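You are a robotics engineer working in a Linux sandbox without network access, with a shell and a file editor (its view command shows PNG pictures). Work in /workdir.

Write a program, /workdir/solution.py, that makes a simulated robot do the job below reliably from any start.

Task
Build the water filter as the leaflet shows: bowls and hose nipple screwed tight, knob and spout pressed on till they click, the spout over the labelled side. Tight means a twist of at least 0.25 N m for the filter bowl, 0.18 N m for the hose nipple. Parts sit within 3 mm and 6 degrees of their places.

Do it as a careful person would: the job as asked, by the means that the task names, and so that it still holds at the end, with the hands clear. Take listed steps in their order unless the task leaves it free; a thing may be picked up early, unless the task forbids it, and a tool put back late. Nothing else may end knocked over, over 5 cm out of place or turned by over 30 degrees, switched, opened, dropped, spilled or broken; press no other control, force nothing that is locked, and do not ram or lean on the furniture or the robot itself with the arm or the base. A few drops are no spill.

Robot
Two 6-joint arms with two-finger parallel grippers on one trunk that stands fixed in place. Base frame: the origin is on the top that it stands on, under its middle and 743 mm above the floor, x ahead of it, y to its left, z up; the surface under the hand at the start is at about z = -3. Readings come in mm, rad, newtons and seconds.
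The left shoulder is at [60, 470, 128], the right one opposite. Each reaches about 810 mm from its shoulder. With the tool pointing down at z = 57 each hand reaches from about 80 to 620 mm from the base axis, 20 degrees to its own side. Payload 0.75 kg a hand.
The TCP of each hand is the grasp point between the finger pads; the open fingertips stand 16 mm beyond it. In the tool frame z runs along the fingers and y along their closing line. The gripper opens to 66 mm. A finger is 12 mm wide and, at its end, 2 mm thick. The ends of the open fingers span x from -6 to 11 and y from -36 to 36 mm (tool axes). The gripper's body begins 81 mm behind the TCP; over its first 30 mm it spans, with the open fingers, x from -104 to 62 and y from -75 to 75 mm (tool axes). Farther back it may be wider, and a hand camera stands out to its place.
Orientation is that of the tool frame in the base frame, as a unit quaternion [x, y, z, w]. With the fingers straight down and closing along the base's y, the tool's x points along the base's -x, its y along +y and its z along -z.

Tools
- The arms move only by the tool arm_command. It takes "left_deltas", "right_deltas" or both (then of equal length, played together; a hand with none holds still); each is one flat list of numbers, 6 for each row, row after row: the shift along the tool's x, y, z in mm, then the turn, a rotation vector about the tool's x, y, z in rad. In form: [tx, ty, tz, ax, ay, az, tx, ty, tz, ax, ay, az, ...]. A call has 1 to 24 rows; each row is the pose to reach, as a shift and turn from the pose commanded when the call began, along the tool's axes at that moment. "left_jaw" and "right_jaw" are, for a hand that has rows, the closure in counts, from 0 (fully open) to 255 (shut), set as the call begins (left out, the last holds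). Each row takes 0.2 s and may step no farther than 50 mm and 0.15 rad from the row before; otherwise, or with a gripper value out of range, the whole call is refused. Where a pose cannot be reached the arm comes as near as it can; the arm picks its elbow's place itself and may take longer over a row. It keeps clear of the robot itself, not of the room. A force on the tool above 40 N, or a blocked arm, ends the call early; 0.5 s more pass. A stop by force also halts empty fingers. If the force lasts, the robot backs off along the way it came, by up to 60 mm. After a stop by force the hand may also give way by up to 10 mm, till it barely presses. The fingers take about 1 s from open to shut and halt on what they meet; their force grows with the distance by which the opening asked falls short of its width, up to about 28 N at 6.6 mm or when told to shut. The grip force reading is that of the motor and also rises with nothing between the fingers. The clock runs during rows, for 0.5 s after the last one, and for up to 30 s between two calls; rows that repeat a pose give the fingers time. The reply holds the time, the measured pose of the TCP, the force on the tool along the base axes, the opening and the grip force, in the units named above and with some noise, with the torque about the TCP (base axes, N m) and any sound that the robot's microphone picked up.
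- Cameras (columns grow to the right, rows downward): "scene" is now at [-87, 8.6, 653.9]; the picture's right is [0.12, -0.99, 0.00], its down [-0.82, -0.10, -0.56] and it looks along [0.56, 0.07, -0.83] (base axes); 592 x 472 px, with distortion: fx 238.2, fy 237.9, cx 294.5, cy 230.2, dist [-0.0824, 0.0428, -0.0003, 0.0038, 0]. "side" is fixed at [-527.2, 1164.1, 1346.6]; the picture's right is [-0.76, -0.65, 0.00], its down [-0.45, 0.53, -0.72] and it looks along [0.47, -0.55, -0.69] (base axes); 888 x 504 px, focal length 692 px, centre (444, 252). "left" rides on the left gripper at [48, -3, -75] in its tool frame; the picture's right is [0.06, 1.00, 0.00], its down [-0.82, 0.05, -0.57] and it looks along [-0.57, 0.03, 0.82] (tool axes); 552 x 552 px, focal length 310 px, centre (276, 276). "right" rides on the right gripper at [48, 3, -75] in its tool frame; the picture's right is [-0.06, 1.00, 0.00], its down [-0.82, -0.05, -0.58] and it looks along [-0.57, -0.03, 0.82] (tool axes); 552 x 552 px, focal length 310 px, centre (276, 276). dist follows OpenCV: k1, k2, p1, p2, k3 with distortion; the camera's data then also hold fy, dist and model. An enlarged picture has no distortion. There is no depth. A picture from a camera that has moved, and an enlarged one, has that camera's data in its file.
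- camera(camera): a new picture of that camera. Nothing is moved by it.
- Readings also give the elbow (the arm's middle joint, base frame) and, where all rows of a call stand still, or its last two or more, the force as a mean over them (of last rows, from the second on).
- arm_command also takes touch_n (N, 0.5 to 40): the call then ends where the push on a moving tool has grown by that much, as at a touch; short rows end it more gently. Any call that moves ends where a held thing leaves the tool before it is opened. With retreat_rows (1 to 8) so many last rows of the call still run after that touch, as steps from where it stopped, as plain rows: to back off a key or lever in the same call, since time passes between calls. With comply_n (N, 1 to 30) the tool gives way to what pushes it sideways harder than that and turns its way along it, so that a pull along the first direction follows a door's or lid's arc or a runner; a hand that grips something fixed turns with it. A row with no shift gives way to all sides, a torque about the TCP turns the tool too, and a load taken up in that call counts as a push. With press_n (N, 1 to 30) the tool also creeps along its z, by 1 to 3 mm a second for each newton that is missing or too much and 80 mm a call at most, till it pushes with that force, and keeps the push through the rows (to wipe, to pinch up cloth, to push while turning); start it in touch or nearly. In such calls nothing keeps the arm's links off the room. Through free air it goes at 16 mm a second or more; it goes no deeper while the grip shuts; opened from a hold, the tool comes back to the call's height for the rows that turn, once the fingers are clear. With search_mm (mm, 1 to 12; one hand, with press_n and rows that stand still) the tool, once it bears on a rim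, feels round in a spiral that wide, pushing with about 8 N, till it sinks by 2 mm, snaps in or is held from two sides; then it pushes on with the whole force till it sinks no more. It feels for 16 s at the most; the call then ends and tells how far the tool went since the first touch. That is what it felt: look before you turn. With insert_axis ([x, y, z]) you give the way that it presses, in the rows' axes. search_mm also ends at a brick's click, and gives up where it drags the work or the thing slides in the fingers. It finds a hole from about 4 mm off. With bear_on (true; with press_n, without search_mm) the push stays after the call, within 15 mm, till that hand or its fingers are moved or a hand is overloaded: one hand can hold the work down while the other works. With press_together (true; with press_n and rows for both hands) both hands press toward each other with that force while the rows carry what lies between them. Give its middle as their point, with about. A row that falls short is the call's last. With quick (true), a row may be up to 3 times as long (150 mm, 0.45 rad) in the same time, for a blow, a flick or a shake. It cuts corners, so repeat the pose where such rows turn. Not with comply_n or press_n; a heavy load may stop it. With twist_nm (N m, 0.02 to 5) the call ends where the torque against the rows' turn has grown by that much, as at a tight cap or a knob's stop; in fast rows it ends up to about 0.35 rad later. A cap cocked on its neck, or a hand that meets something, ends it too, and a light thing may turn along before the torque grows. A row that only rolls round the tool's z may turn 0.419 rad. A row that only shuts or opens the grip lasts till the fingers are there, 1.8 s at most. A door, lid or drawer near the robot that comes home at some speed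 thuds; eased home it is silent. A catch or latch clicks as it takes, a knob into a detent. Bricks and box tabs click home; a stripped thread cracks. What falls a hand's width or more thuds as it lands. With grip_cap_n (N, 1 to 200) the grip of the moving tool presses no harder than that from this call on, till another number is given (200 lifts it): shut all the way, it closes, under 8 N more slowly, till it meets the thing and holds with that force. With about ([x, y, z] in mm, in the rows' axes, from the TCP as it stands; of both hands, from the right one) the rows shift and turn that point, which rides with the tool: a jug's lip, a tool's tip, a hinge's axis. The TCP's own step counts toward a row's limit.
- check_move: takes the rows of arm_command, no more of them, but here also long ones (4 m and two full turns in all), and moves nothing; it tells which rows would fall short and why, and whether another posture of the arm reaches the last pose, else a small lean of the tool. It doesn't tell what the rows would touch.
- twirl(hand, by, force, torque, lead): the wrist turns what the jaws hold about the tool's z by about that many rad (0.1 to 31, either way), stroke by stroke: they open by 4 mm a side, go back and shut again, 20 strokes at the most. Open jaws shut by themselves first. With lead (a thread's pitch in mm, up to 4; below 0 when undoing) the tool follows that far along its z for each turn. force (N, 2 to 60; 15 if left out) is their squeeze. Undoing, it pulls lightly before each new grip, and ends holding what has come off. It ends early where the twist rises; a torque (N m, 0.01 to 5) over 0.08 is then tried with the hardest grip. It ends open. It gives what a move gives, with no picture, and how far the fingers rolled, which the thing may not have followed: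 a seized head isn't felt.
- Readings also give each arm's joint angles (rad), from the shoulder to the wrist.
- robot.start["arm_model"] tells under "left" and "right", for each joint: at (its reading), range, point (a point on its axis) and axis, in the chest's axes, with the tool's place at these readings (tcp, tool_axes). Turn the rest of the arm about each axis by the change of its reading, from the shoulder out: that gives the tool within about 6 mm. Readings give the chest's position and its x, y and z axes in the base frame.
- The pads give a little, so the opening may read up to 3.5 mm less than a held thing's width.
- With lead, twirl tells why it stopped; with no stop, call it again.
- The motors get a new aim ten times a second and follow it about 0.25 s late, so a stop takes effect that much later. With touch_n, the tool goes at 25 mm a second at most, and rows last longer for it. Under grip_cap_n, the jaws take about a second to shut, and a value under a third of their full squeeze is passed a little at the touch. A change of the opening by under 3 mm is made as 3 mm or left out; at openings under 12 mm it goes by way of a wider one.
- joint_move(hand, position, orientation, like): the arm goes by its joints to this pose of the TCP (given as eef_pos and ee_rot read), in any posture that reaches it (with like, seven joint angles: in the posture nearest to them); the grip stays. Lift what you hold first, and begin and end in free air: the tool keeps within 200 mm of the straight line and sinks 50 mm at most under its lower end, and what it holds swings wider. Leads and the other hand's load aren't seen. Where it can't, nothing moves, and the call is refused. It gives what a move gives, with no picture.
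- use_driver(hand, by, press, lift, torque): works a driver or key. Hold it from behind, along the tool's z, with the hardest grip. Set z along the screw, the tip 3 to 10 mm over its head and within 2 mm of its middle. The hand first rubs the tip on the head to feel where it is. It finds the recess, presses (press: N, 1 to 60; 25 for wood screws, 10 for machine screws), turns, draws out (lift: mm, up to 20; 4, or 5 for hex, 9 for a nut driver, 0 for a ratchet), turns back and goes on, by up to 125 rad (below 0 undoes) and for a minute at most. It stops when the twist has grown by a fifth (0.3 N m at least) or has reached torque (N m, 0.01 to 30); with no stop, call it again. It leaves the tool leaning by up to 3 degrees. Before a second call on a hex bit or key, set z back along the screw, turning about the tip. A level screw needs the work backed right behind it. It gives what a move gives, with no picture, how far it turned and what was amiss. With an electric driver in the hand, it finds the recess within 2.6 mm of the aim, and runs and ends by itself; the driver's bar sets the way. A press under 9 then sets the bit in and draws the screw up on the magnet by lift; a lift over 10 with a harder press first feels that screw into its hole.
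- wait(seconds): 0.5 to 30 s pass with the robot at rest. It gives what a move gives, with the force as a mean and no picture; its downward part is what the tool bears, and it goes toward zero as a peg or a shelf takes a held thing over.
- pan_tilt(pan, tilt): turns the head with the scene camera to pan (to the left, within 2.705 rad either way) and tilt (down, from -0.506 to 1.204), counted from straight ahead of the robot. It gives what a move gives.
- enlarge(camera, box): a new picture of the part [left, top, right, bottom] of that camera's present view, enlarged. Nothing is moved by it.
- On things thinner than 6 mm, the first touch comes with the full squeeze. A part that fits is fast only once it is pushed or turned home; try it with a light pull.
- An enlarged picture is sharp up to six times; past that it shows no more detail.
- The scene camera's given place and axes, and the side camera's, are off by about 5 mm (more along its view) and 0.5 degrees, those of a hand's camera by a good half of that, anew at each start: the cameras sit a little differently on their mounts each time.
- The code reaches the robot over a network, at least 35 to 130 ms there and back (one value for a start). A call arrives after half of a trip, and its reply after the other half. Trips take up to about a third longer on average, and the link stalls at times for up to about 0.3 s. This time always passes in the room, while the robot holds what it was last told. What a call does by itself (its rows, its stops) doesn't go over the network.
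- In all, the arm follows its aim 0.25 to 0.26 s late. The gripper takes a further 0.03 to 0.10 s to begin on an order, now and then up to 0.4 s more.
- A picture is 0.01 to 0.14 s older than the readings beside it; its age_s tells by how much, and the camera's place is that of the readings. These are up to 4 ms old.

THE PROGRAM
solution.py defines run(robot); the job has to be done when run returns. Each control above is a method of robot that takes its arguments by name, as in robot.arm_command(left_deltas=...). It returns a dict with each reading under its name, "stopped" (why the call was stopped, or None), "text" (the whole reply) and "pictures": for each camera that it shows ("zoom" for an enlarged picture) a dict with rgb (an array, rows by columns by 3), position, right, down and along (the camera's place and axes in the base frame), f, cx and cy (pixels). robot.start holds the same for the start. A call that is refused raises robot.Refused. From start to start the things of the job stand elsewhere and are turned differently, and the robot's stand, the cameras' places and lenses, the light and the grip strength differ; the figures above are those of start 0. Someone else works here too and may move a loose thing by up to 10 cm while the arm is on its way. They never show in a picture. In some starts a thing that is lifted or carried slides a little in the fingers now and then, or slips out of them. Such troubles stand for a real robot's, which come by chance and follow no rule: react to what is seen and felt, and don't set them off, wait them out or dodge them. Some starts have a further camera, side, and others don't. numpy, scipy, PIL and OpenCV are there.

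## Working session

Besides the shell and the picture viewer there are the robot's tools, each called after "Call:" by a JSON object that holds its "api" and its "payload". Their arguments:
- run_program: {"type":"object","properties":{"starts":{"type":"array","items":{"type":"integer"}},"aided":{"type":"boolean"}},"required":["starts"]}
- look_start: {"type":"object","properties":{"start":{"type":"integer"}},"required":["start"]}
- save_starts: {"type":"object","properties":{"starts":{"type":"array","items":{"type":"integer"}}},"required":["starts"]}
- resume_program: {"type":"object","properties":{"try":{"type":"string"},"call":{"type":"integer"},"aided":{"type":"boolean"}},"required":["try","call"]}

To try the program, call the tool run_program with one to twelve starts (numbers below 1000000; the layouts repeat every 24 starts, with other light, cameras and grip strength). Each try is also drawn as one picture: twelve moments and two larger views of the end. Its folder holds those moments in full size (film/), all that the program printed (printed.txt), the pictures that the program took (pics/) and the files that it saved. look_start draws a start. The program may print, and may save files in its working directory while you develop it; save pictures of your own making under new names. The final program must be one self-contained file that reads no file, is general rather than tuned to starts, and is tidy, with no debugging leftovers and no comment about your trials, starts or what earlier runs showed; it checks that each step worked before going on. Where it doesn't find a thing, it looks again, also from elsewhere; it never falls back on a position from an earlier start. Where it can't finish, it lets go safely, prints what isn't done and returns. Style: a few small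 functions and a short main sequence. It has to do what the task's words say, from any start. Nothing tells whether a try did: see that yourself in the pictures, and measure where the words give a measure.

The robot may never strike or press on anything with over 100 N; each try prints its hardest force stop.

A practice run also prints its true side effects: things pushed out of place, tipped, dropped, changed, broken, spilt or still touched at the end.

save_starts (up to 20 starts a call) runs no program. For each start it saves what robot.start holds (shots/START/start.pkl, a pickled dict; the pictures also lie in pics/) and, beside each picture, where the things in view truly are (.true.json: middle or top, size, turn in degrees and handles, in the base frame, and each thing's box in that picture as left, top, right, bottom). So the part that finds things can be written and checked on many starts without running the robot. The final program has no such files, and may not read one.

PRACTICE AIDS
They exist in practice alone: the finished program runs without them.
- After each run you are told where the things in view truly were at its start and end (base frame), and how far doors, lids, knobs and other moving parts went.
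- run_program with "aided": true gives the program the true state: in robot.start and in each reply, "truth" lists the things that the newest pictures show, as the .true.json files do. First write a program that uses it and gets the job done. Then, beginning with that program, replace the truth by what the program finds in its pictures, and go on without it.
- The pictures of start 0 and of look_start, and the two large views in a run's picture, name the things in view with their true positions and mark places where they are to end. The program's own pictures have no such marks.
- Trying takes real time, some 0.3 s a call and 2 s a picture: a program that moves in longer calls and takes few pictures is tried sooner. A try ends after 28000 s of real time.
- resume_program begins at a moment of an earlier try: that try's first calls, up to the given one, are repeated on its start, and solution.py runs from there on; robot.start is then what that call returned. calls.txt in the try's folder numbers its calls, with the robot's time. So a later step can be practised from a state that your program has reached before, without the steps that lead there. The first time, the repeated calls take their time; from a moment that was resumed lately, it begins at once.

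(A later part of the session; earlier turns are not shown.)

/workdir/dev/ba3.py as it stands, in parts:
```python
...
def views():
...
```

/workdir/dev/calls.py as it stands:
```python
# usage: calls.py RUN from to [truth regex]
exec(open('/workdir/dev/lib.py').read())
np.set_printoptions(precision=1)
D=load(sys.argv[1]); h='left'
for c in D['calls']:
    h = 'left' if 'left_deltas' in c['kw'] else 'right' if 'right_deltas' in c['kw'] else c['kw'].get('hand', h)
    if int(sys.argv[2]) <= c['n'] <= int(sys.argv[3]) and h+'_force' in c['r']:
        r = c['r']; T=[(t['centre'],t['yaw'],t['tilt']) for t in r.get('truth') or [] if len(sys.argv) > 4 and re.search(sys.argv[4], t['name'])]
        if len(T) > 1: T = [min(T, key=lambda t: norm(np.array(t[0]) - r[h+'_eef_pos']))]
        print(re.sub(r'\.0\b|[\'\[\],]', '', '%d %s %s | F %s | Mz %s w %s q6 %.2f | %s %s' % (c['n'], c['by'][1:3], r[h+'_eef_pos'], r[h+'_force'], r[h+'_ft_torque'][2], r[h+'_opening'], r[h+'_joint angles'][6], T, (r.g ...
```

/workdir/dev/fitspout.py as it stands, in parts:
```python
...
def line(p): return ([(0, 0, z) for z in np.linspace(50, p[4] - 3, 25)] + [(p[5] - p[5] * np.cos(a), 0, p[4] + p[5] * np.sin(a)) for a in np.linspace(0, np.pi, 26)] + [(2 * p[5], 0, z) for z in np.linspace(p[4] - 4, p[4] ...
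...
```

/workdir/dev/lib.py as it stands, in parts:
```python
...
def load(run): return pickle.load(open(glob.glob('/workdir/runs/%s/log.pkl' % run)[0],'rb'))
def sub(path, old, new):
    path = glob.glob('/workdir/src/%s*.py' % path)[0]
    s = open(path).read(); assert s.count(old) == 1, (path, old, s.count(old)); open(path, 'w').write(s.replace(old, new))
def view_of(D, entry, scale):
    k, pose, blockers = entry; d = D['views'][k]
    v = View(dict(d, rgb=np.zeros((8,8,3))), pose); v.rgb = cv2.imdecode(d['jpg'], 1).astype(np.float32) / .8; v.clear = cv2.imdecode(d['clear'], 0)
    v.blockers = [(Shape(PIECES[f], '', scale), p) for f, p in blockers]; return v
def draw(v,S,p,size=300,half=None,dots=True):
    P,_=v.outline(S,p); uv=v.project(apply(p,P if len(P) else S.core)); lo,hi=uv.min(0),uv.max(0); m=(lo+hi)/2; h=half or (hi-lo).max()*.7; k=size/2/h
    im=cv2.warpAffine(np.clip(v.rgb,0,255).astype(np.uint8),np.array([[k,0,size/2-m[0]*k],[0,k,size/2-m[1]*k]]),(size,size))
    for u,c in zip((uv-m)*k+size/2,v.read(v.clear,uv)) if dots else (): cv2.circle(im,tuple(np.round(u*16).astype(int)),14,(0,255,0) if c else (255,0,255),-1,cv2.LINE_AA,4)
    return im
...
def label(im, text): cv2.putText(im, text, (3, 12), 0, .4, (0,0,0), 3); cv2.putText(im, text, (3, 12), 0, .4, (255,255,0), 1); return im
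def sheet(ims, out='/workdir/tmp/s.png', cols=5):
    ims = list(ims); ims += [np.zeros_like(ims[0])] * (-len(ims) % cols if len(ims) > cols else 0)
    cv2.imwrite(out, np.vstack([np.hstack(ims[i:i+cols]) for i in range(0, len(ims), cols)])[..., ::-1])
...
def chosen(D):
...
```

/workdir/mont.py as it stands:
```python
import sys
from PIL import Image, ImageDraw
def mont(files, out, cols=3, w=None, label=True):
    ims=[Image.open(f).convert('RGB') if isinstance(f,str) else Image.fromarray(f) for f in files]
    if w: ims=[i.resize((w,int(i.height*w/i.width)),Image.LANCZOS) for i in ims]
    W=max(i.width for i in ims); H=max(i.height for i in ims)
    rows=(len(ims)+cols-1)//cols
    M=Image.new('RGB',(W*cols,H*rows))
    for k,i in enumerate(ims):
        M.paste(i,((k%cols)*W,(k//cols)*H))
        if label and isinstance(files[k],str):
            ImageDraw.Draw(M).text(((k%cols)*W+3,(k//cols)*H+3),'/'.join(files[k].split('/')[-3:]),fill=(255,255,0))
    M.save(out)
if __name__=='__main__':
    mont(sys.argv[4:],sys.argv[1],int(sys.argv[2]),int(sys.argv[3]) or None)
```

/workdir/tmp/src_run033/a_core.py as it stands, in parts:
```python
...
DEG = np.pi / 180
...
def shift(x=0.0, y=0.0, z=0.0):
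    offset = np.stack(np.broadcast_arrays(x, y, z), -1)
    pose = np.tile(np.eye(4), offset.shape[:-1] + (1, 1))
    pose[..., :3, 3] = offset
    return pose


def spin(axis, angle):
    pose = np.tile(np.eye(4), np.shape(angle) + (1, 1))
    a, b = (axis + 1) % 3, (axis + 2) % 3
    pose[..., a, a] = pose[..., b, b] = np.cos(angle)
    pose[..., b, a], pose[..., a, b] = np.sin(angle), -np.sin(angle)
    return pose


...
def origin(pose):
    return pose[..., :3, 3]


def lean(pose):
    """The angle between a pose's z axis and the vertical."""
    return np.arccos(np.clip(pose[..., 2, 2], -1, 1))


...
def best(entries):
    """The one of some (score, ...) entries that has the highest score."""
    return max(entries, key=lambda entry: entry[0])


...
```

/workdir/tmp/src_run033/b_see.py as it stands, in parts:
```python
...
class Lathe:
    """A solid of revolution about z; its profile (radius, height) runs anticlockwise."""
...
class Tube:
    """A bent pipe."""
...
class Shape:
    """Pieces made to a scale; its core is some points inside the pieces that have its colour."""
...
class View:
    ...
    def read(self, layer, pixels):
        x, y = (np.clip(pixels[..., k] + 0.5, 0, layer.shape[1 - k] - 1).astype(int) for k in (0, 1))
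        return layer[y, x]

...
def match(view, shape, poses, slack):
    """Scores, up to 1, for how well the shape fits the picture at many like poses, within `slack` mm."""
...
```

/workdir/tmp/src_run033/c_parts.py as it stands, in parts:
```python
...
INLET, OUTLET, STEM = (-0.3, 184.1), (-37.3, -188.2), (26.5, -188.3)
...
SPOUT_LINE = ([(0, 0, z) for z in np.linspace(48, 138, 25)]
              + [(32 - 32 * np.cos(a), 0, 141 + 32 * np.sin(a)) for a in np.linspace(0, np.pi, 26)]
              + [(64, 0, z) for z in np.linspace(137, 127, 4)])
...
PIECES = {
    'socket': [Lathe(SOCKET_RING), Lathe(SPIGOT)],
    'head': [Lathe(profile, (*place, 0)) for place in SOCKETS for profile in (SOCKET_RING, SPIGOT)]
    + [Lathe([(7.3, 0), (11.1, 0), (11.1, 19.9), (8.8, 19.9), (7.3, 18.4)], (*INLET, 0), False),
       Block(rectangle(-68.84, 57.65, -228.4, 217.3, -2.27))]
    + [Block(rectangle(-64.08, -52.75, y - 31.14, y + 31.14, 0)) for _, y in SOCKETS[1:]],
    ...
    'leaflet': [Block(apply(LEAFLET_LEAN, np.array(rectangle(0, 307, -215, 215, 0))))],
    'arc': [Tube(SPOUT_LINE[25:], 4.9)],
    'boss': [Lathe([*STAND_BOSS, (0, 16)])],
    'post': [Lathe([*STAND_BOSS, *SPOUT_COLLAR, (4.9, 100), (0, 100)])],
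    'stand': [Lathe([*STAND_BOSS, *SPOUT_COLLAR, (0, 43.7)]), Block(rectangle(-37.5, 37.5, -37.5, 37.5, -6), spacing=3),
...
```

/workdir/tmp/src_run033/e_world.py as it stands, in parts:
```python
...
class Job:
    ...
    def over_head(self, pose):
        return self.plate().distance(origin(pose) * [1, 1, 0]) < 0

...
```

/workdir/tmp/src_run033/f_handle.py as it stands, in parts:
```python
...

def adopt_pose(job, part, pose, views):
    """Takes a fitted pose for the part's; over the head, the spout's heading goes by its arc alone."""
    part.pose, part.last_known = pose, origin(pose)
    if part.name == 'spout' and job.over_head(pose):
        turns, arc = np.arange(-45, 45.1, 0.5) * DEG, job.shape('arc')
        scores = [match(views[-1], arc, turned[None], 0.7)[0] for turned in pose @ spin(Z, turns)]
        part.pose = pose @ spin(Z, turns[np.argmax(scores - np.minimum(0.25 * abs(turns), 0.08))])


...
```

```bash
cd /workdir && sed -n '/STEP 15/,$p' runs/035_start154/log.txt | cut -c1-190 | grep -v "push" ; python dev/calls.py 035_start154 818 935 spout | cut -c1-150 | awk 'NR<32 || NR%4==0'
```

```text
[809 1195s] === STEP 15 spout
[809 1195s]  take spout right [ 424.8 -373.    15.5] lean 2 cost 2.7 tilt 0.75
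[813 1206s]  see check_place spout r score 0.50 0.52 moved [-0.3  0.4  0.7] tilt [-1.9 -0.1] head [ 149.8 -454.6  -18.6] gap 40.0
[816 1208s]  see check_place spout r score 0.46 0.42 moved [ 0.1  0.1 -0.2] tilt [-1.7 -0.3] head [ 149.8 -454.6  -18.8] gap 36.1
[816 1208s]    settle grasp 0 [-0.4 -0.6 -0.3]
[818 1211s]    settle close_on 1 [-0.3  0.5  0.2]
[821 1212s]  see grasp spout r score 0.39 0.36 moved [ 0.  -0.3 -0.3] tilt [-1.8  0.1] head [ 149.9 -454.8  -19.1] gap 9.0
[825 1219s]  see put spout r score 0.01 0.02 0.01 0.30 0.24 0.29 0.26 0.16 0.20 moved [  5.7 -12.1 -21.6] tilt [-5.8  9. ] head [ -22.4 -201.7   10.5] gap 9.1
[825 1219s]  SLIP 25.4 spout
[828 1225s]  see put spout r score 0.20 0.22 0.22 0.33 0.24 0.33 0.26 0.22 0.20 moved [ 1.9 -8.6  0.9] tilt [-2.4  7.1] head [ -35.8 -197.5   30.4] gap 9.0
[828 1225s]  SLIP 8.9 spout
[831 1230s]  see put spout r score 0.33 0.35 0.35 0.35 0.31 0.23 0.21 0.23 0.19 moved [-0.2 -0.3 -0.3] tilt [-0.2  0.2] head [ -37.4 -187.3   31.9] gap 9.0
[832 1230s]   head line_up score 0.64 [-8.6   1.02  2.45]
[833 1235s]    settle line_up 0 [-0.1 -0.1 -1. ]
[836 1238s]   lowered [ 1.3  1.4 11.7] F [-1.6, -1.8, 6.4]
[840 1240s]  see press_spout spout r score 0.32 0.27 0.32 0.29 0.34 0.22 0.23 0.19 0.19 moved [-0.1  0.6 -0.1] tilt [ 0.2 -0.1] head [ -35.6 -189.2    2.8] gap 9.1
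[840 1240s] X [-87.0] head -2.8 seen -1.3
[843 1244s]  see press_spout spout r score 0.29 0.29 0.34 0.28 0.26 0.33 0.23 0.20 0.19 moved [-0.1  0.6 -0. ] tilt [ 0.6 -0. ] head [ -35.6 -189.3    2.9] gap 9.1
[843 1244s] X [-81.0] head -2.8 seen 4.5
[846 1248s]  see press_spout spout r score 0.29 0.27 0.33 0.35 0.34 0.29 0.25 0.24 0.26 moved [-0.   0.3  0. ] tilt [ 0.2 -0. ] head [ -35.4 -188.9    3. ] gap 9.0
[846 1248s] X [-92.0] head -2.8 seen -9.2
[849 1253s]  see press_spout spout r score 0.32 0.26 0.34 0.36 0.34 0.23 0.25 0.16 0.19 moved [-0.1  0.5 -0.1] tilt [ 0.2 -0.2] head [ -35.5 -189.1    2.9] gap 9.1
[849 1253s] X [-86.0] head -2.8 seen -1.6
[895 1293s]   head inspect score 0.63 [-8.57  0.99  2.45]
[897 1293s]  see inspect spout r score 0.31 0.43 moved [ 1.3 -0.1  0.2] tilt [-2.1  0.5] head [ -36.  -188.3    2.7] gap 40.2
[897 1293s] TROUBLE the spout does not point over the labelled side ['press_spout', 'fasten', 'fit', 'persist', 'run', '<module>']
[900 1301s]   head reassess score 0.63 [-8.56  1.    2.44]
[908 1301s]  STOCK 8 []
[908 1301s]  take spout right [253.3 -99.7  37.3] lean 2 cost 2.6 tilt 0.75
[911 1306s]  see check_place spout r score 0.50 0.50 moved [ 0.6 -0.3  0.1] tilt [-2.6  0.7] head [ -35.5 -188.5    2.9] gap 40.2
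[914 1309s]  see check_place spout r score 0.49 0.47 moved [-0.1  0.  -0. ] tilt [-2.6  0.7] head [ -35.6 -188.5    2.8] gap 36.3
[916 1312s]    settle grasp 2 [-0.7 -0.2  0.1]
[917 1314s]    settle close_on 0 [-0.5 -0.3 -0.9]
[920 1315s]  see grasp spout r score 0.28 0.42 moved [-0.3  0.5  0. ] tilt [-1.7 -0.6] head [ -35.9 -188.     2.9] gap 9.0
[931 1327s]   head inspect score 0.63 [-8.57  1.02  2.46]
[933 1327s]  see inspect spout r score 0.47 0.48 moved [ 0.9 -0.7 -0.6] tilt [0.  0.6] head [ -36.4 -188.9    1.9] gap 40.0
818 follow nudge 424.7 -371.3 73.7 | F 0.9 -0.1 0.2 | Mz -0.09 w 36.1 q6 -2.29 | (397 -374 103 -78 2) 
819 grip close_on 424.4 -370.3 74.9 | F 1.5 0 2.5 | Mz -0.04 w 9 q6 -2.29 | (397 -373 103 -78 2) 
822 follow glide 424 -371.2 108.6 | F 0.1 0.2 -5.5 | Mz 0.03 w 9 q6 -2.23 | (397 -375 113 -76 2) 
823 follow travel 260.6 -98.9 125.2 | F 4.9 1.5 -1.2 | Mz 0.09 w 9.1 q6 -1.54 | (233 -100 129 -79 13) 
826 follow travel 253.2 -98.8 144.1 | F 3.9 3.9 -2.1 | Mz 0.1 w 9 q6 -1.69 | (228 -99 152 -78 7) 
829 follow travel 253.7 -99.1 145.8 | F 2.4 1.9 -0.3 | Mz 0.14 w 9 q6 -1.90 | (230 -97 154 -85 4) 
833 follow glide 253.1 -100.2 134.6 | F 0.7 0.1 2.8 | Mz 0.05 w 9 q6 -1.97 | (230 -98 143 -85 4) 
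834 follow nudge 253.6 -100.5 131.8 | F 0.8 2 1.7 | Mz 0 w 9 q6 -1.98 | (230 -98 140 -85 4) 
835 follow nudge 254.2 -100.1 130.9 | F -0.2 0.4 4.5 | Mz -0.16 w 9 q6 -2.00 | (231 -98 139 -85 4) 
836 follow nudge 254.5 -99.8 130.3 | F -1.6 -1.8 6.4 | Mz -0.12 w 9 q6 -2.02 | (231 -98 139 -85 4) 
837 push insert 254.6 -100.3 124.6 | F 1.4 2 3.7 | Mz 0.04 w 9.1 q6 -2.04 | (231 -99 133 -85 3) 
838 push insert 255.4 -101.4 117.2 | F 1.9 0.9 6.5 | Mz 0.06 w 9.1 q6 -2.05 | (232 -99 125 -87 4) 
841 follow glide 256.7 -101.6 116.9 | F -6.2 -2.2 -1.3 | Mz -0.25 w 9.1 q6 -2.02 | (233 -102 126 -81 4) 
844 follow glide 254.7 -100.9 117.7 | F 5.2 4.7 -5.5 | Mz 0.06 w 9 q6 -2.09 | (232 -97 126 -92 4) 
847 follow glide 255.5 -101.5 117.3 | F -5.1 -3.1 0.3 | Mz -0.12 w 9.1 q6 -2.06 | (232 -100 125 -86 4) 
850 push press_home 255.9 -101.2 117.1 | F 1.1 1 6 | Mz 0.09 w 9.1 q6 -2.06 | (233 -99 125 -86 4) 
851 push press_home 256 -101.3 116.9 | F 0.9 1.6 7.7 | Mz 0.12 w 9.1 q6 -2.06 | (233 -99 125 -86 4) 
852 push press_home 255.9 -101.3 116.6 | F 2.5 2.8 9.3 | Mz 0.12 w 9.1 q6 -2.06 | (233 -99 125 -86 4) 
853 push press_home 255.9 -101.3 116.2 | F 0.9 0.6 11.5 | Mz 0.07 w 9.1 q6 -2.06 | (233 -99 125 -86 4) 
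854 push press_home 255.9 -101.2 116.2 | F -1.7 0 16 | Mz 0.08 w 9.1 q6 -2.06 | (233 -99 125 -86 4) 
855 push press_home 255.9 -100.9 116 | F 2 2.2 18.8 | Mz 0.27 w 9.1 q6 -2.06 | (233 -99 125 -86 4) 
856 push press_home 255.7 -100.9 115.8 | F 0.3 2.1 19.6 | Mz 0.09 w 9.1 q6 -2.06 | (233 -99 125 -86 4) 
857 push press_home 255.7 -100.8 115.5 | F 0 1 21.6 | Mz 0.15 w 9.1 q6 -2.06 | (233 -99 125 -86 4) 
858 push press_home 255.6 -101.7 113.9 | F 0.9 3.6 25.5 | Mz 0.16 w 9.2 q6 -2.07 | (233 -100 125 -86 4) 
859 push press_home 255.2 -102.2 111.1 | F -0.6 1.3 25.5 | Mz 0.2 w 9.2 q6 -2.07 | (232 -100 125 -86 4) 
860 push press_home 255.2 -101.9 108.6 | F -0.4 1 25.4 | Mz 0.3 w 9.2 q6 -2.07 | (233 -100 125 -86 4) 
861 push press_home 254.8 -102.7 107 | F -0.6 1.5 25.5 | Mz 0.07 w 9.2 q6 -2.05 | (232 -100 125 -86 4) 
862 push press_home 254.7 -105.3 92.6 | F 1 1.9 18.2 | Mz 0.09 w 9.4 q6 -2.06 | (234 -100 125 -86 5) 
863 push press_home 254.6 -105.2 92.5 | F -0.5 -0.1 22 | Mz 0.33 w 9.1 q6 -2.06 | (234 -100 125 -86 5) 
864 push press_home 254.6 -104.9 92.5 | F -0.4 -0.7 5.3 | Mz 0.1 w 9.1 q6 -2.06 | (234 -99 125 -86 5) 
865 push press_home 254.6 -104.5 92.3 | F -1.3 1.8 7.4 | Mz -0.01 w 9.1 q6 -2.06 | (234 -99 125 -86 5) 
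866 push press_home 254.5 -104.6 92.2 | F 1.6 3.5 9.3 | Mz 0.13 w 9.1 q6 -2.07 | (234 -99 125 -85 5) 
870 push press_home 254.4 -104.5 92.2 | F 2.8 1.7 20.1 | Mz 0.35 w 9.2 q6 -2.07 | (233 -99 125 -85 5) 
874 push press_home 254.4 -104.5 92.1 | F 0.4 2.9 29.3 | Mz 0.26 w 9.2 q6 -2.07 | (233 -99 125 -85 5) 
878 push press_home 254.3 -104.5 92 | F -0.3 2.3 4 | Mz -0.07 w 9.2 q6 -2.07 | (233 -99 125 -86 5) 
882 push press_home 254.5 -104.4 92.1 | F -2.1 1.3 14.6 | Mz -0.05 w 9.1 q6 -2.08 | (234 -99 125 -86 5) 
886 push press_home 254.5 -104.2 92 | F 1 -2.2 28.4 | Mz 0.3 w 9.2 q6 -2.08 | (234 -98 125 -86 5) 
890 push press_home 254.5 -104 92.1 | F -2.4 3 35.1 | Mz 0.17 w 9.2 q6 -2.08 | (234 -98 125 -86 5) 
894 follow glide 254.1 -146.5 118.7 | F 4.5 5 -2.7 | Mz 0.05 w 40.2 q6 -1.96 | (224 -96 122 -86 3) 
912 follow glide 256.9 -112.1 113 | F -1.4 -3.1 1.3 | Mz 0.06 w 36.3 q6 -1.66 | (224 -96 122 -86 3) 
918 grip close_on 251.9 -96.7 94.5 | F -0.9 -3.3 2.5 | Mz 0.05 w 9 q6 -1.69 | (225 -98 122 -85 2) 
924 push press_home 251.5 -96 94.5 | F 2.5 -0.1 12.9 | Mz 0.18 w 9 q6 -1.61 | (225 -93 122 -93 2) 
928 grip let_go 252.3 -96.2 93.7 | F 0 0.7 0.2 | Mz -0.06 w 36.1 q6 -1.61 | (227 -93 122 -94 0) 
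935 follow travel 261.7 -470.3 318.6 | F 2.1 0.6 -1.3 | Mz 0.09 w 50.1 q6 0.00 | (227 -93 122 -94 0) 
```

```bash
cd /workdir && cat > dev/mk_yaw.py <<'EOF'
exec(open('/workdir/dev/lib.py').read())
out = []
for r in sorted(glob.glob('/workdir/runs/03[245]_*')):
    D = pickle.load(open(r + '/log.pkl', 'rb')); H = D['state']['head']; name = r.split('/')[-1]
    for f in chosen(D):
        if f['form'] == 'spout' and f['what'] in ('check_hold', 'inspect') and f['truth'] and norm((origin(inv(H) @ f['pose']) / f['scale'])[:2] - OUTLET) < 15:
            out.append(dict(name=name, n=f['n'], what=f['what'], H=H, scale=f['scale'], pose=f['pose'], start=f['first']['start'], true=f['truth']['yaw'], ttilt=f['truth']['tilt'], entries=f['views'], views={e[0]: D['views'][e[0]] for e in f['views']}))
pickle.dump(out, open('/workdir/tmp/yaw.pkl', 'wb')); print(len(out))
EOF
python dev/mk_yaw.py; cat > tmp/v.py <<'EOF'
exec(open('/workdir/dev/lib.py').read())
Y_ = pickle.load(open('/workdir/tmp/yaw.pkl', 'rb')); ims = []
for y in Y_:
    if (y['name'], y['n']) in [('035_start154', 840), ('035_start154', 846), ('035_start171', 869), ('035_start172', 889)]:
        S = Shape(PIECES['spout'], '', y['scale'])
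        v = view_of(y, y['entries'][-1], y['scale'])
        ims += [label(draw(v, S, y['pose'], 400, dots=False), '%s %d' % (y['name'], y['n'])), draw(v, S, y['pose'], 400)]
sheet(ims, cols=4)
EOF
python tmp/v.py
```

```text
104
```

View /workdir/tmp/s.png

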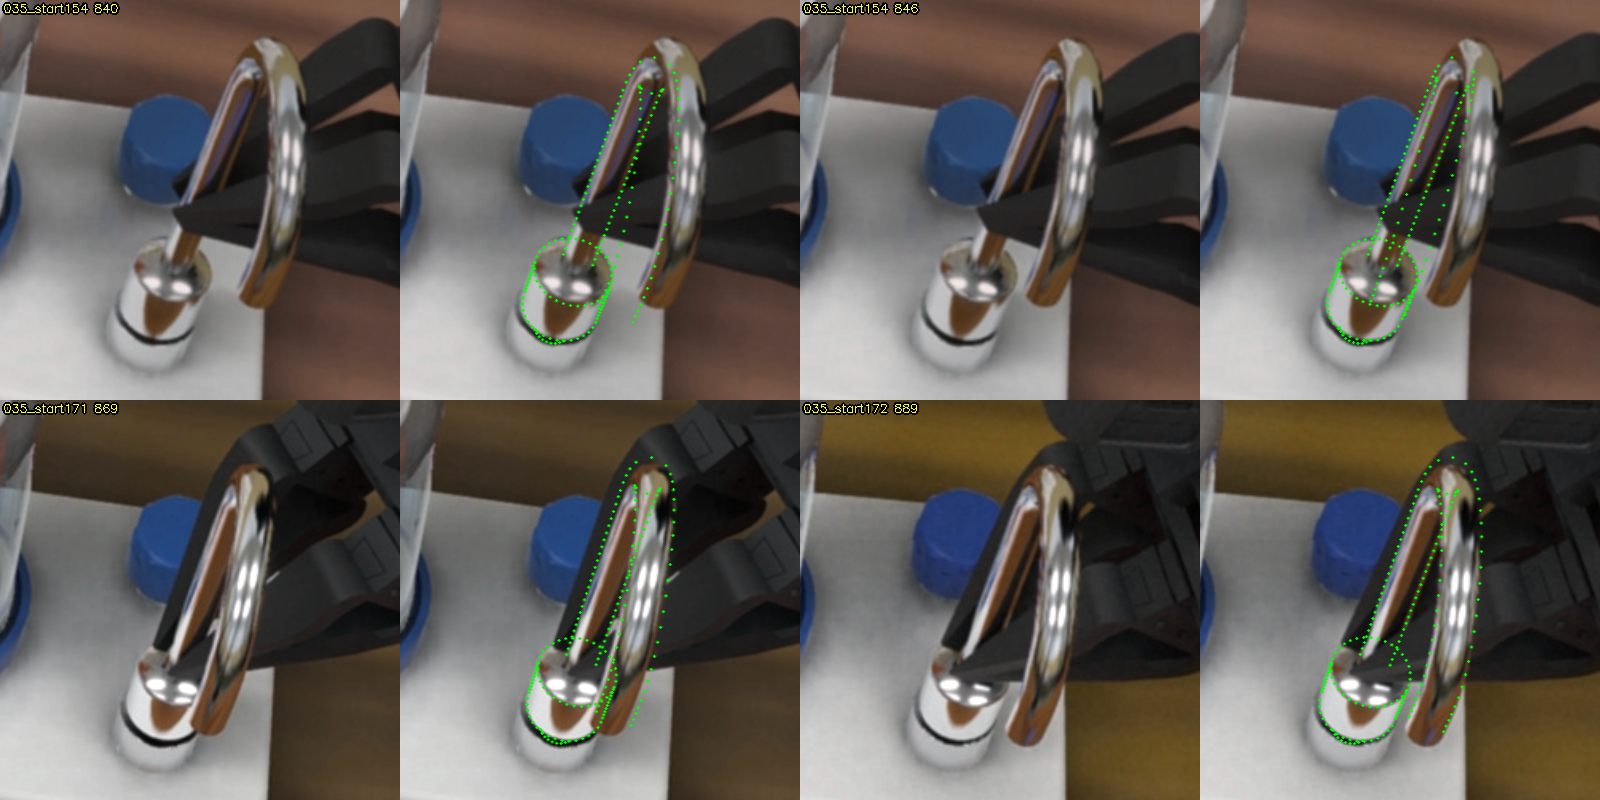

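```bash
cd /workdir && grep -n "def sighting" -A12 src/e_world.py; grep -n "def overlook" -A14 src/e_world.py; cat > dev/t_yaw2.py <<'EOF'
exec(open('/workdir/dev/lib.py').read())
Y_ = pickle.load(open('/workdir/tmp/yaw.pkl', 'rb'))
TIP = Lathe([(0, 124.5), (4.9, 124.5), (4.9, 127), (0, 127)], (64, 0, 0), False)
def est(v, pose, scale, first=25, tip=False, tx=5, ty=3, pen=0.0, pivot=40, slack=.7, ypen=0.25):
    S = Shape([Tube(SPOUT_LINE[first:], 4.9)] + [TIP] * tip, '', scale)
    a, b = np.mgrid[-ty:ty + .01:0.4, -tx:tx + .01:1.0].reshape(2, -1) * DEG
    leans = shift(z=pivot) @ spin(X, a) @ spin(Y, b) @ shift(z=-pivot)
    found = []
    for t in np.arange(-30, 30.1, 1) * DEG:
        poses = pose @ leans @ spin(Z, t)
        s = match(v, S, poses, slack) - pen * np.hypot(a, b) - min(ypen * abs(t), .08)
        found.append((s.max(), poses[s.argmax()]))
    return best(found), S
V = {'arc': dict(), 'all': dict(first=5), 'all pen': dict(first=5, pen=.6), 'all10 pen': dict(first=12, pen=.6), 'all s1': dict(first=5, pen=.6, slack=1.0), 'all s.5': dict(first=5, pen=.6, slack=.5)}
E = {k: [] for k in ['now', *V]}; ims = []
for y in Y_:
    v = view_of(y, y['entries'][-1], y['scale'])
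    err = lambda p: (np.arctan2(-p[1, 0], -p[0, 0]) / DEG - 90 - y['true'] + 180) % 360 - 180
    E['now'].append(err(y['pose'])); line = []
    for k, kw in V.items():
        (s, p), S = est(v, y['pose'], y['scale'], **kw); E[k].append(err(p)); line.append('%5.1f (%.2f)' % (err(p), s))
        if k == 'all pen' and abs(err(p)) > 2.5: ims.append(label(draw(v, S, p), '%s %d %.1f' % (y['name'], y['n'], err(p))))
    if max(abs(e[-1]) for e in E.values()) > 2.5: print(y['name'], y['n'], y['what'][:4], 'now %5.1f' % E['now'][-1], *line, 'lean %.1f true' % (lean(p) / DEG), y['ttilt'])
for k, e in E.items(): print(k, 'mean %.2f sd %.2f max %.1f' % (np.mean(e), np.std(e), np.abs(e).max()))
if ims: sheet(ims[:15])
EOF
time python dev/t_yaw2.py
```

```text
138:def sighting(views, shape, pose, spread, frame=None):
139-    """The score of a pose, in the view that shows it best, once it is fitted to the views; and that pose."""
140-    pose, share = refine(views, shape, pose, np.array(spread), frame)
141-    return share * max(match(view, shape, pose[None], 0.7)[0] for view in views), pose
142-
143-
144-def table_views(job):
145-    return [job.overlook(np.array([x, y, 40.0]), 235) for x in (190, 420) for y in (490, 180, -130, -440)]
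146-
147-
148-def white_balance(job, views):
149-    """The gains that bring the head's plate to one light grey."""
150-    spots = np.array([origin(job.on_head(x, y)) for x in (-45, 45) for y in (-150, -50, 50, 150, 205)])
50:    def overlook(self, point, radius, masked=True):
51-        """A view from the robot's head of what lies round a point, without what the arms cover."""
52-        view = View(self.scene.shoot(self.scene_pose, point, radius), self.scene_pose)
53-        for arm in self.arms if masked else ():
54-            for corners in arm.hulls():
55-                view.mask(corners)
56-        return view
57-
58-    def balls(self, part):
59-        """Balls that fill a part, in its own axes."""
60-        kind = part.kind
61-        if kind.form == 'spout':
62-            balls = np.array([(*point, 7) for point in SPOUT_LINE[::3]] + [(0, 0, 7, 7), (0, 0, 28, 16)])
63-        else:
64-            size = min(kind.height, kind.radius) / 2
032_start129 83 chec now   1.0   3.0 (0.82)   1.0 (0.82)   1.0 (0.82)   1.0 (0.83)   1.0 (0.82)   1.0 (0.82) lean 0.1 true 1
035_start147 856 chec now -14.9 -38.0 (0.17) -38.0 (0.23) -38.5 (0.21) -36.6 (0.21) -37.5 (0.22) -16.8 (0.18) lean 7.6 true 53
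035_start154 828 chec now  -7.0  -0.4 (0.65)  -0.5 (0.62)  -7.0 (0.60)  -6.0 (0.68)  -1.3 (0.59)  -7.0 (0.60) lean 7.7 true 7
035_start154 831 chec now  -7.4  -1.3 (0.65)  -1.3 (0.62)  -1.3 (0.58)  -1.3 (0.66)  -7.4 (0.58)  -1.3 (0.57) lean 4.0 true 4
035_start154 840 chec now  -7.1  -1.0 (0.67)  -0.1 (0.61)  -0.1 (0.58)  -0.0 (0.69)   0.9 (0.57)  -0.1 (0.59) lean 3.3 true 4
035_start154 843 chec now  -7.3  -0.3 (0.63)  -0.3 (0.60)  -0.3 (0.57)  -0.3 (0.67)   0.7 (0.57)  -1.3 (0.56) lean 3.9 true 4
035_start154 846 chec now -10.0   1.0 (0.70)   0.0 (0.63)   0.0 (0.59)   1.0 (0.71) -10.0 (0.59)   0.0 (0.59) lean 3.3 true 4
035_start154 849 chec now  -8.4  -1.3 (0.66)  -0.3 (0.60)  -8.4 (0.57)  -1.3 (0.67)   0.6 (0.56)  -8.4 (0.58) lean 0.2 true 4
035_start158 874 chec now   0.0   4.9 (0.67)   2.0 (0.77)   2.0 (0.76)   0.0 (0.74)   2.0 (0.77)   1.0 (0.76) lean 0.6 true 1
035_start158 886 chec now  -0.1   0.9 (0.67)   1.9 (0.76)   1.9 (0.75)   0.9 (0.74)   2.9 (0.75)   0.9 (0.74) lean 0.4 true 0
035_start171 869 chec now   2.6   1.6 (0.75)   1.6 (0.81)   1.6 (0.80)   1.6 (0.79)   2.6 (0.79)   1.6 (0.79) lean 0.4 true 1
035_start171 884 insp now   2.7  -1.3 (0.79)  -0.3 (0.83)  -0.3 (0.81)  -0.3 (0.78)   0.7 (0.79)  -0.3 (0.82) lean 0.6 true 0
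035_start172 889 chec now   0.6   2.6 (0.77)   0.6 (0.83)   2.6 (0.81)   0.6 (0.81)   1.6 (0.81)   0.6 (0.81) lean 2.3 true 1
now mean -0.30 sd 2.62 max 14.9
arc mean 0.27 sd 3.93 max 38.0
all mean 0.08 sd 3.86 max 38.0
all pen mean -0.05 sd 4.04 max 38.5
all10 pen mean 0.10 sd 3.76 max 36.6
all s1 mean 0.11 sd 4.02 max 37.5
all s.5 mean 0.06 sd 2.16 max 16.8
real	2m45.202s
user	2m41.951s
sys	0m0.666s
```

```bash
cd /workdir && cat > dev/t_yaw2.py <<'EOF'
exec(open('/workdir/dev/lib.py').read())
from multiprocessing import Pool
Y_ = [y for y in pickle.load(open('/workdir/tmp/yaw.pkl', 'rb')) if y['ttilt'] < 20]
a, b = np.mgrid[-3:3.01:0.5, -5:5.01:1.0].reshape(2, -1) * DEG
T = np.arange(-20, 20.1, 1) * DEG
def one(y):
    v = view_of(y, y['entries'][-1], y['scale']); out = {}
    leans = shift(z=30) @ spin(X, a) @ spin(Y, b) @ shift(z=-30)
    P = np.array([y['pose'] @ leans @ spin(Z, t) for t in T])
    for first in (5, 9, 13, 18):
      for tip in (0, 1):
        S = Shape([Tube(SPOUT_LINE[first:], 4.9)] + [Lathe([(0, 124.5), (4.9, 124.5), (4.9, 127), (0, 137)], (64, 0, 0), False)] * tip, '', y['scale'])
        out[first, tip] = np.array([match(v, S, p, .7) for p in P])
    return (np.arctan2(-P[..., 1, 0], -P[..., 0, 0]) / DEG - 90 - y['true'] + 180) % 360 - 180, lean(P) / DEG, out
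R = Pool(4).map(one, Y_); pickle.dump(R, open('/workdir/tmp/yawR.pkl', 'wb'))
for key in R[0][2]:
  for ypen in (0, .25):
    e, m, dl, le = [], [], [], []
    for y, (err, ln, out) in zip(Y_, R):
        s = out[key] - np.minimum(ypen * abs(T), .08)[:, None]; i = np.unravel_index(s.argmax(), s.shape)
        e.append(err[i]); m.append(s[abs(err) < 2.5].max() - s[abs(err) > 4].max()); le.append(ln[i] - y['ttilt'])
        if y['name'] != '035_start154': dl.append(np.hypot(a, b)[i[1]] / DEG)
    print(key, ypen, 'yaw mean %.2f sd %.2f max %.1f' % (np.mean(e), np.std(e), np.abs(e).max()), 'margin', np.sort(m)[[0, 2, 10]].round(3).tolist(), 'lean err %.2f %.2f' % (np.mean(le), np.std(le)), 'dlean', np.percentile(dl, [50, 90, 100]))
EOF
time python dev/t_yaw2.py
```

```text
(5, 0) 0 yaw mean 0.38 sd 1.06 max 4.2 margin [-0.008, 0.008, 0.024] lean err 0.50 0.79 dlean [1.   2.   3.04]
(5, 0) 0.25 yaw mean 0.43 sd 0.85 max 2.4 margin [0.012, 0.035, 0.05] lean err 0.48 0.81 dlean [1.   2.   3.04]
(5, 1) 0 yaw mean -1.03 sd 5.12 max 25.3 margin [-0.073, -0.033, -0.004] lean err 0.33 0.91 dlean [0.5  1.47 4.  ]
(5, 1) 0.25 yaw mean 0.32 sd 1.51 max 8.9 margin [-0.038, 0.006, 0.024] lean err 0.27 0.64 dlean [0.5  1.12 2.06]
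(9, 0) 0 yaw mean 0.34 sd 1.03 max 4.2 margin [-0.005, 0.009, 0.026] lean err 0.52 0.74 dlean [1.   2.   3.04]
(9, 0) 0.25 yaw mean 0.43 sd 0.87 max 2.4 margin [0.013, 0.042, 0.057] lean err 0.51 0.79 dlean [1.   2.   3.04]
(9, 1) 0 yaw mean -0.44 sd 3.55 max 21.3 margin [-0.078, -0.038, 0.003] lean err 0.43 0.79 dlean [0.5  1.8  4.03]
(9, 1) 0.25 yaw mean 0.29 sd 1.49 max 8.9 margin [-0.043, 0.001, 0.032] lean err 0.27 0.64 dlean [0.5  1.12 2.06]
(13, 0) 0 yaw mean 0.26 sd 1.58 max 10.4 margin [-0.013, -0.003, 0.039] lean err 0.50 0.83 dlean [1.   1.41 5.  ]
(13, 0) 0.25 yaw mean 0.44 sd 0.78 max 2.0 margin [0.014, 0.027, 0.059] lean err 0.42 0.67 dlean [1.   1.41 2.06]
(13, 1) 0 yaw mean -1.14 sd 5.13 max 25.3 margin [-0.084, -0.048, -0.008] lean err 0.36 0.90 dlean [0.5  1.8  4.03]
(13, 1) 0.25 yaw mean 0.12 sd 2.60 max 21.4 margin [-0.049, -0.009, 0.018] lean err 0.25 0.69 dlean [0.5  1.12 2.06]
(18, 0) 0 yaw mean 0.26 sd 1.58 max 10.4 margin [-0.017, 0.0, 0.043] lean err 0.49 0.83 dlean [1.   1.41 5.  ]
(18, 0) 0.25 yaw mean 0.41 sd 0.79 max 2.0 margin [0.018, 0.025, 0.063] lean err 0.41 0.66 dlean [1.   1.41 2.06]
(18, 1) 0 yaw mean -1.74 sd 5.75 max 25.3 margin [-0.11, -0.049, -0.026] lean err 0.45 1.05 dlean [1.   2.   5.83]
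(18, 1) 0.25 yaw mean -0.10 sd 2.85 max 19.4 margin [-0.067, -0.015, 0.016] lean err 0.27 0.73 dlean [0.5  1.41 2.06]
real	1m21.372s
user	2m38.493s
sys	0m0.754s
```

```bash
cd /workdir && cat > tmp/e.py <<'EOF'
exec(open('/workdir/dev/lib.py').read())
sub('f_', '''def adopt_pose(job, part, pose, views):
    """Takes a fitted pose for the part's; over the head, the spout's heading goes by its arc alone."""
    part.pose, part.last_known = pose, origin(pose)
    if part.name == 'spout' and job.over_head(pose):
        turns, arc = np.arange(-45, 45.1, 0.5) * DEG, job.shape('arc')
        scores = [match(views[-1], arc, turned[None], 0.7)[0] for turned in pose @ spin(Z, turns)]
        part.pose = pose @ spin(Z, turns[np.argmax(scores - np.minimum(0.25 * abs(turns), 0.08))])
''', '''def arc_fit(job, view, pose):
    """The spout's pose, turned as its arc shows; a lean about its collar is taken over only if it is marked."""
    sideways, onward = np.mgrid[-3:3.1:0.5, -5:5.1:1.0].reshape(2, -1) * DEG
    leans = shift(z=30) @ spin(X, sideways) @ spin(Y, onward) @ shift(z=-30)
    turns, arc = np.arange(-45, 46) * DEG, job.shape('arc')
    scores = [match(view, arc, pose @ leans @ spin(Z, turn), 0.7) - min(0.25 * abs(turn), 0.08) for turn in turns]
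    turned, leaned = np.unravel_index(np.argmax(scores), np.shape(scores))
    if lean(leans[leaned]) > 2.5 * DEG:
        pose = pose @ leans[leaned]
    return pose @ spin(Z, turns[turned])


def adopt_pose(job, part, pose, views):
    """Takes a fitted pose for the part's; over the head, the spout's heading goes by its arc."""
    part.pose, part.last_known = pose, origin(pose)
    if part.name == 'spout' and job.over_head(pose):
        part.pose = arc_fit(job, views[-1], pose)
''')
sub('c_', "'arc': [Tube(SPOUT_LINE[25:], 4.9)]", "'arc': [Tube(SPOUT_LINE[15:], 4.9)]")
EOF
python tmp/e.py; grep -n "'arc'" src/*.py; cat > dev/t_yaw3.py <<'EOF'
exec(open('/workdir/dev/lib.py').read())
from multiprocessing import Pool
Y_ = [y for y in pickle.load(open('/workdir/tmp/yaw.pkl', 'rb')) if y['ttilt'] < 20]
class J:
    def __init__(s, k): s.k = k
    def shape(s, f): return Shape(PIECES[f], '', s.k)
def old(v, pose, k):
    turns, arc = np.arange(-45, 45.1, 0.5) * DEG, Shape([Tube(SPOUT_LINE[25:], 4.9)], '', k)
    scores = [match(v, arc, turned[None], 0.7)[0] for turned in pose @ spin(Z, turns)]
    return pose @ spin(Z, turns[np.argmax(scores - np.minimum(0.25 * abs(turns), 0.08))])
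OFF = (0, 4.3, -4.3, 9.6, -9.6, 20, -20)
def one(y):
    v = view_of(y, y['entries'][-1], y['scale'])
    err = lambda p: (np.arctan2(-p[1, 0], -p[0, 0]) / DEG - 90 - y['true'] + 180) % 360 - 180
    return [[err(arc_fit(J(y['scale']), v, y['pose'] @ spin(Z, d * DEG))), err(old(v, y['pose'] @ spin(Z, d * DEG), y['scale']))] for d in OFF]
t = time.time(); R = np.array(Pool(2).map(one, Y_)); print(time.time() - t)
for i, d in enumerate(OFF): print(d, *['| %s med %.1f p90 %.1f max %.1f >3.5: %d' % (n, *np.percentile(abs(R[:, i, k]), [50, 90, 100]), (abs(R[:, i, k]) > 3.5).sum()) for k, n in enumerate(('new', 'old'))])
for y, r in zip(Y_, R):
    if abs(r[:5, 0]).max() > 3.5: print(y['name'], y['n'], y['what'], y['true'], r[:, 0].round(1))
EOF
python dev/t_yaw3.py
```

```text
src/c_parts.py:37:    'arc': [Tube(SPOUT_LINE[15:], 4.9)],
src/e_world.py:219:    post, stand, arc = job.shape('post'), job.shape('stand'), job.shape('arc')
src/f_handle.py:105:    turns, arc = np.arange(-45, 46) * DEG, job.shape('arc')
286.096027135849
0 | new med 0.7 p90 1.5 max 28.7 >3.5: 1 | old med 0.8 p90 2.2 max 10.0 >3.5: 6
4.3 | new med 1.0 p90 1.7 max 5.1 >3.5: 1 | old med 0.9 p90 2.2 max 10.7 >3.5: 5
-4.3 | new med 0.6 p90 1.6 max 30.1 >3.5: 2 | old med 0.8 p90 2.1 max 10.8 >3.5: 6
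9.6 | new med 0.8 p90 2.1 max 31.8 >3.5: 5 | old med 0.9 p90 2.2 max 9.9 >3.5: 5
-9.6 | new med 0.8 p90 8.8 max 32.1 >3.5: 16 | old med 0.8 p90 2.2 max 21.9 >3.5: 6
20 | new med 0.8 p90 1.7 max 24.2 >3.5: 4 | old med 1.0 p90 2.2 max 16.1 >3.5: 5
-20 | new med 1.1 p90 23.3 max 32.5 >3.5: 24 | old med 1.0 p90 2.3 max 29.3 >3.5: 7
032_start129 134 inspect -84.0 [ 0.8  5.1 -4.5  4.4 -6.8  5.6 -6.2]
035_start144 842 check_hold -95.0 [  0.7   1.    1.4   2.3 -10.  -10.3 -10.4]
035_start144 861 check_hold -101.0 [ -0.7  -1.4  -2.   -1.1 -10.3  -1.7 -10.7]
035_start144 864 check_hold -95.0 [-0.2  0.1  0.5 -0.6 -8.8  0.8 -9.2]
035_start145 847 check_hold -91.0 [  0.5  -0.2  -1.8 -31.8 -32.1   1.5 -32.5]
035_start145 856 check_hold -92.0 [  0.5   0.8   0.2 -30.9 -31.1   0.5 -30.5]
035_start147 908 check_hold -92.0 [ 0.8  0.1  0.5  0.4 -9.8  0.8  0.8]
035_start154 849 check_hold -86.0 [ -0.3  -1.   -0.6   0.3 -20.    0.7  -0.3]
035_start168 798 check_hold -94.0 [ -0.5  -1.2  -0.8  -0.9 -10.1  -0.5  -1.5]
035_start169 857 check_hold -92.0 [  0.7   1.    1.4 -30.6 -29.9   0.7 -31.3]
035_start169 863 check_hold -99.0 [ -0.8   0.5  -1.1   0.8 -23.4   1.2 -23.8]
035_start169 866 check_hold -93.0 [-28.7   1.5 -30.1 -29.1 -29.4   2.2 -28.8]
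035_start171 848 check_hold -95.0 [  1.1   1.4  -0.2   0.7  -8.5   1.1 -10. ]
035_start171 860 check_hold -95.0 [ 1.9  1.2  1.6  1.5 -7.7  0.9 -8.1]
035_start173 841 check_hold -87.0 [ 1.2  1.5  0.9  0.8 -7.4  1.2 -7.8]
035_start173 857 check_hold -86.0 [ 1.3  0.6  1.   1.9 -8.3  1.3 -7.7]
```

```bash
cd /workdir && cat > tmp/e.py <<'EOF'
exec(open('/workdir/dev/lib.py').read())
s = open('/workdir/src/f_handle.py').read()
old = s[s.index('def arc_fit'):s.index('def adopt_pose')]
sub('f_', old, '''def best_turn(view, shape, poses, most):
    """Which of the poses fits the view best, and how it is turned for that, by up to so many degrees."""
    turns = np.arange(-most, most + 0.1, 0.5) * DEG
    scores = [match(view, shape, poses @ spin(Z, turn), 0.7) - min(0.25 * abs(turn), 0.08) for turn in turns]
    turned, pick = np.unravel_index(np.argmax(scores), np.shape(scores))
    return poses[pick], spin(Z, turns[turned])


def arc_fit(job, view, pose):
    """The spout's pose, turned as its arc shows; a lean about its collar is taken over only if it is marked."""
    pose = pose @ best_turn(view, job.shape('arc'), pose[None], 45)[1]
    sideways, onward = np.mgrid[-3:3.1:0.5, -5:5.1:1.0].reshape(2, -1) * DEG
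    leans = shift(z=30) @ spin(X, sideways) @ spin(Y, onward) @ shift(z=-30)
    leaning, turn = best_turn(view, job.shape('pipe'), pose @ leans, 12)
    return (leaning if lean(inv(pose) @ leaning) > 2.5 * DEG else pose) @ turn


''')
sub('c_', "    'arc': [Tube(SPOUT_LINE[15:], 4.9)],\n", "    'arc': [Tube(SPOUT_LINE[25:], 4.9)],\n    'pipe': [Tube(SPOUT_LINE[15:], 4.9)],\n")
EOF
python tmp/e.py; python dev/t_yaw3.py
```

```text
385.0039393901825
0 | new med 0.7 p90 1.5 max 2.2 >3.5: 0 | old med 0.8 p90 2.2 max 10.0 >3.5: 6
4.3 | new med 0.7 p90 1.5 max 2.0 >3.5: 0 | old med 0.9 p90 2.2 max 10.7 >3.5: 5
-4.3 | new med 0.6 p90 1.4 max 2.0 >3.5: 0 | old med 0.8 p90 2.1 max 10.8 >3.5: 6
9.6 | new med 0.7 p90 1.6 max 2.1 >3.5: 0 | old med 0.9 p90 2.2 max 9.9 >3.5: 5
-9.6 | new med 0.7 p90 1.6 max 24.9 >3.5: 4 | old med 0.8 p90 2.2 max 21.9 >3.5: 6
20 | new med 0.7 p90 1.6 max 19.1 >3.5: 1 | old med 1.0 p90 2.2 max 16.1 >3.5: 5
-20 | new med 0.8 p90 1.7 max 29.9 >3.5: 6 | old med 1.0 p90 2.3 max 29.3 >3.5: 7
035_start154 831 check_hold -85.0 [ -1.8  -0.5  -0.1  -1.7 -19.   -1.8 -18.4]
035_start154 840 check_hold -87.0 [ -0.5   0.3   0.2  -0.4 -18.7 -19.1 -19.6]
035_start154 843 check_hold -81.0 [ -0.3   0.5   0.4   0.3 -24.9   0.2 -25.8]
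035_start154 849 check_hold -86.0 [ -0.3  -0.5  -0.1  -0.2 -20.   -0.3 -20.9]
```

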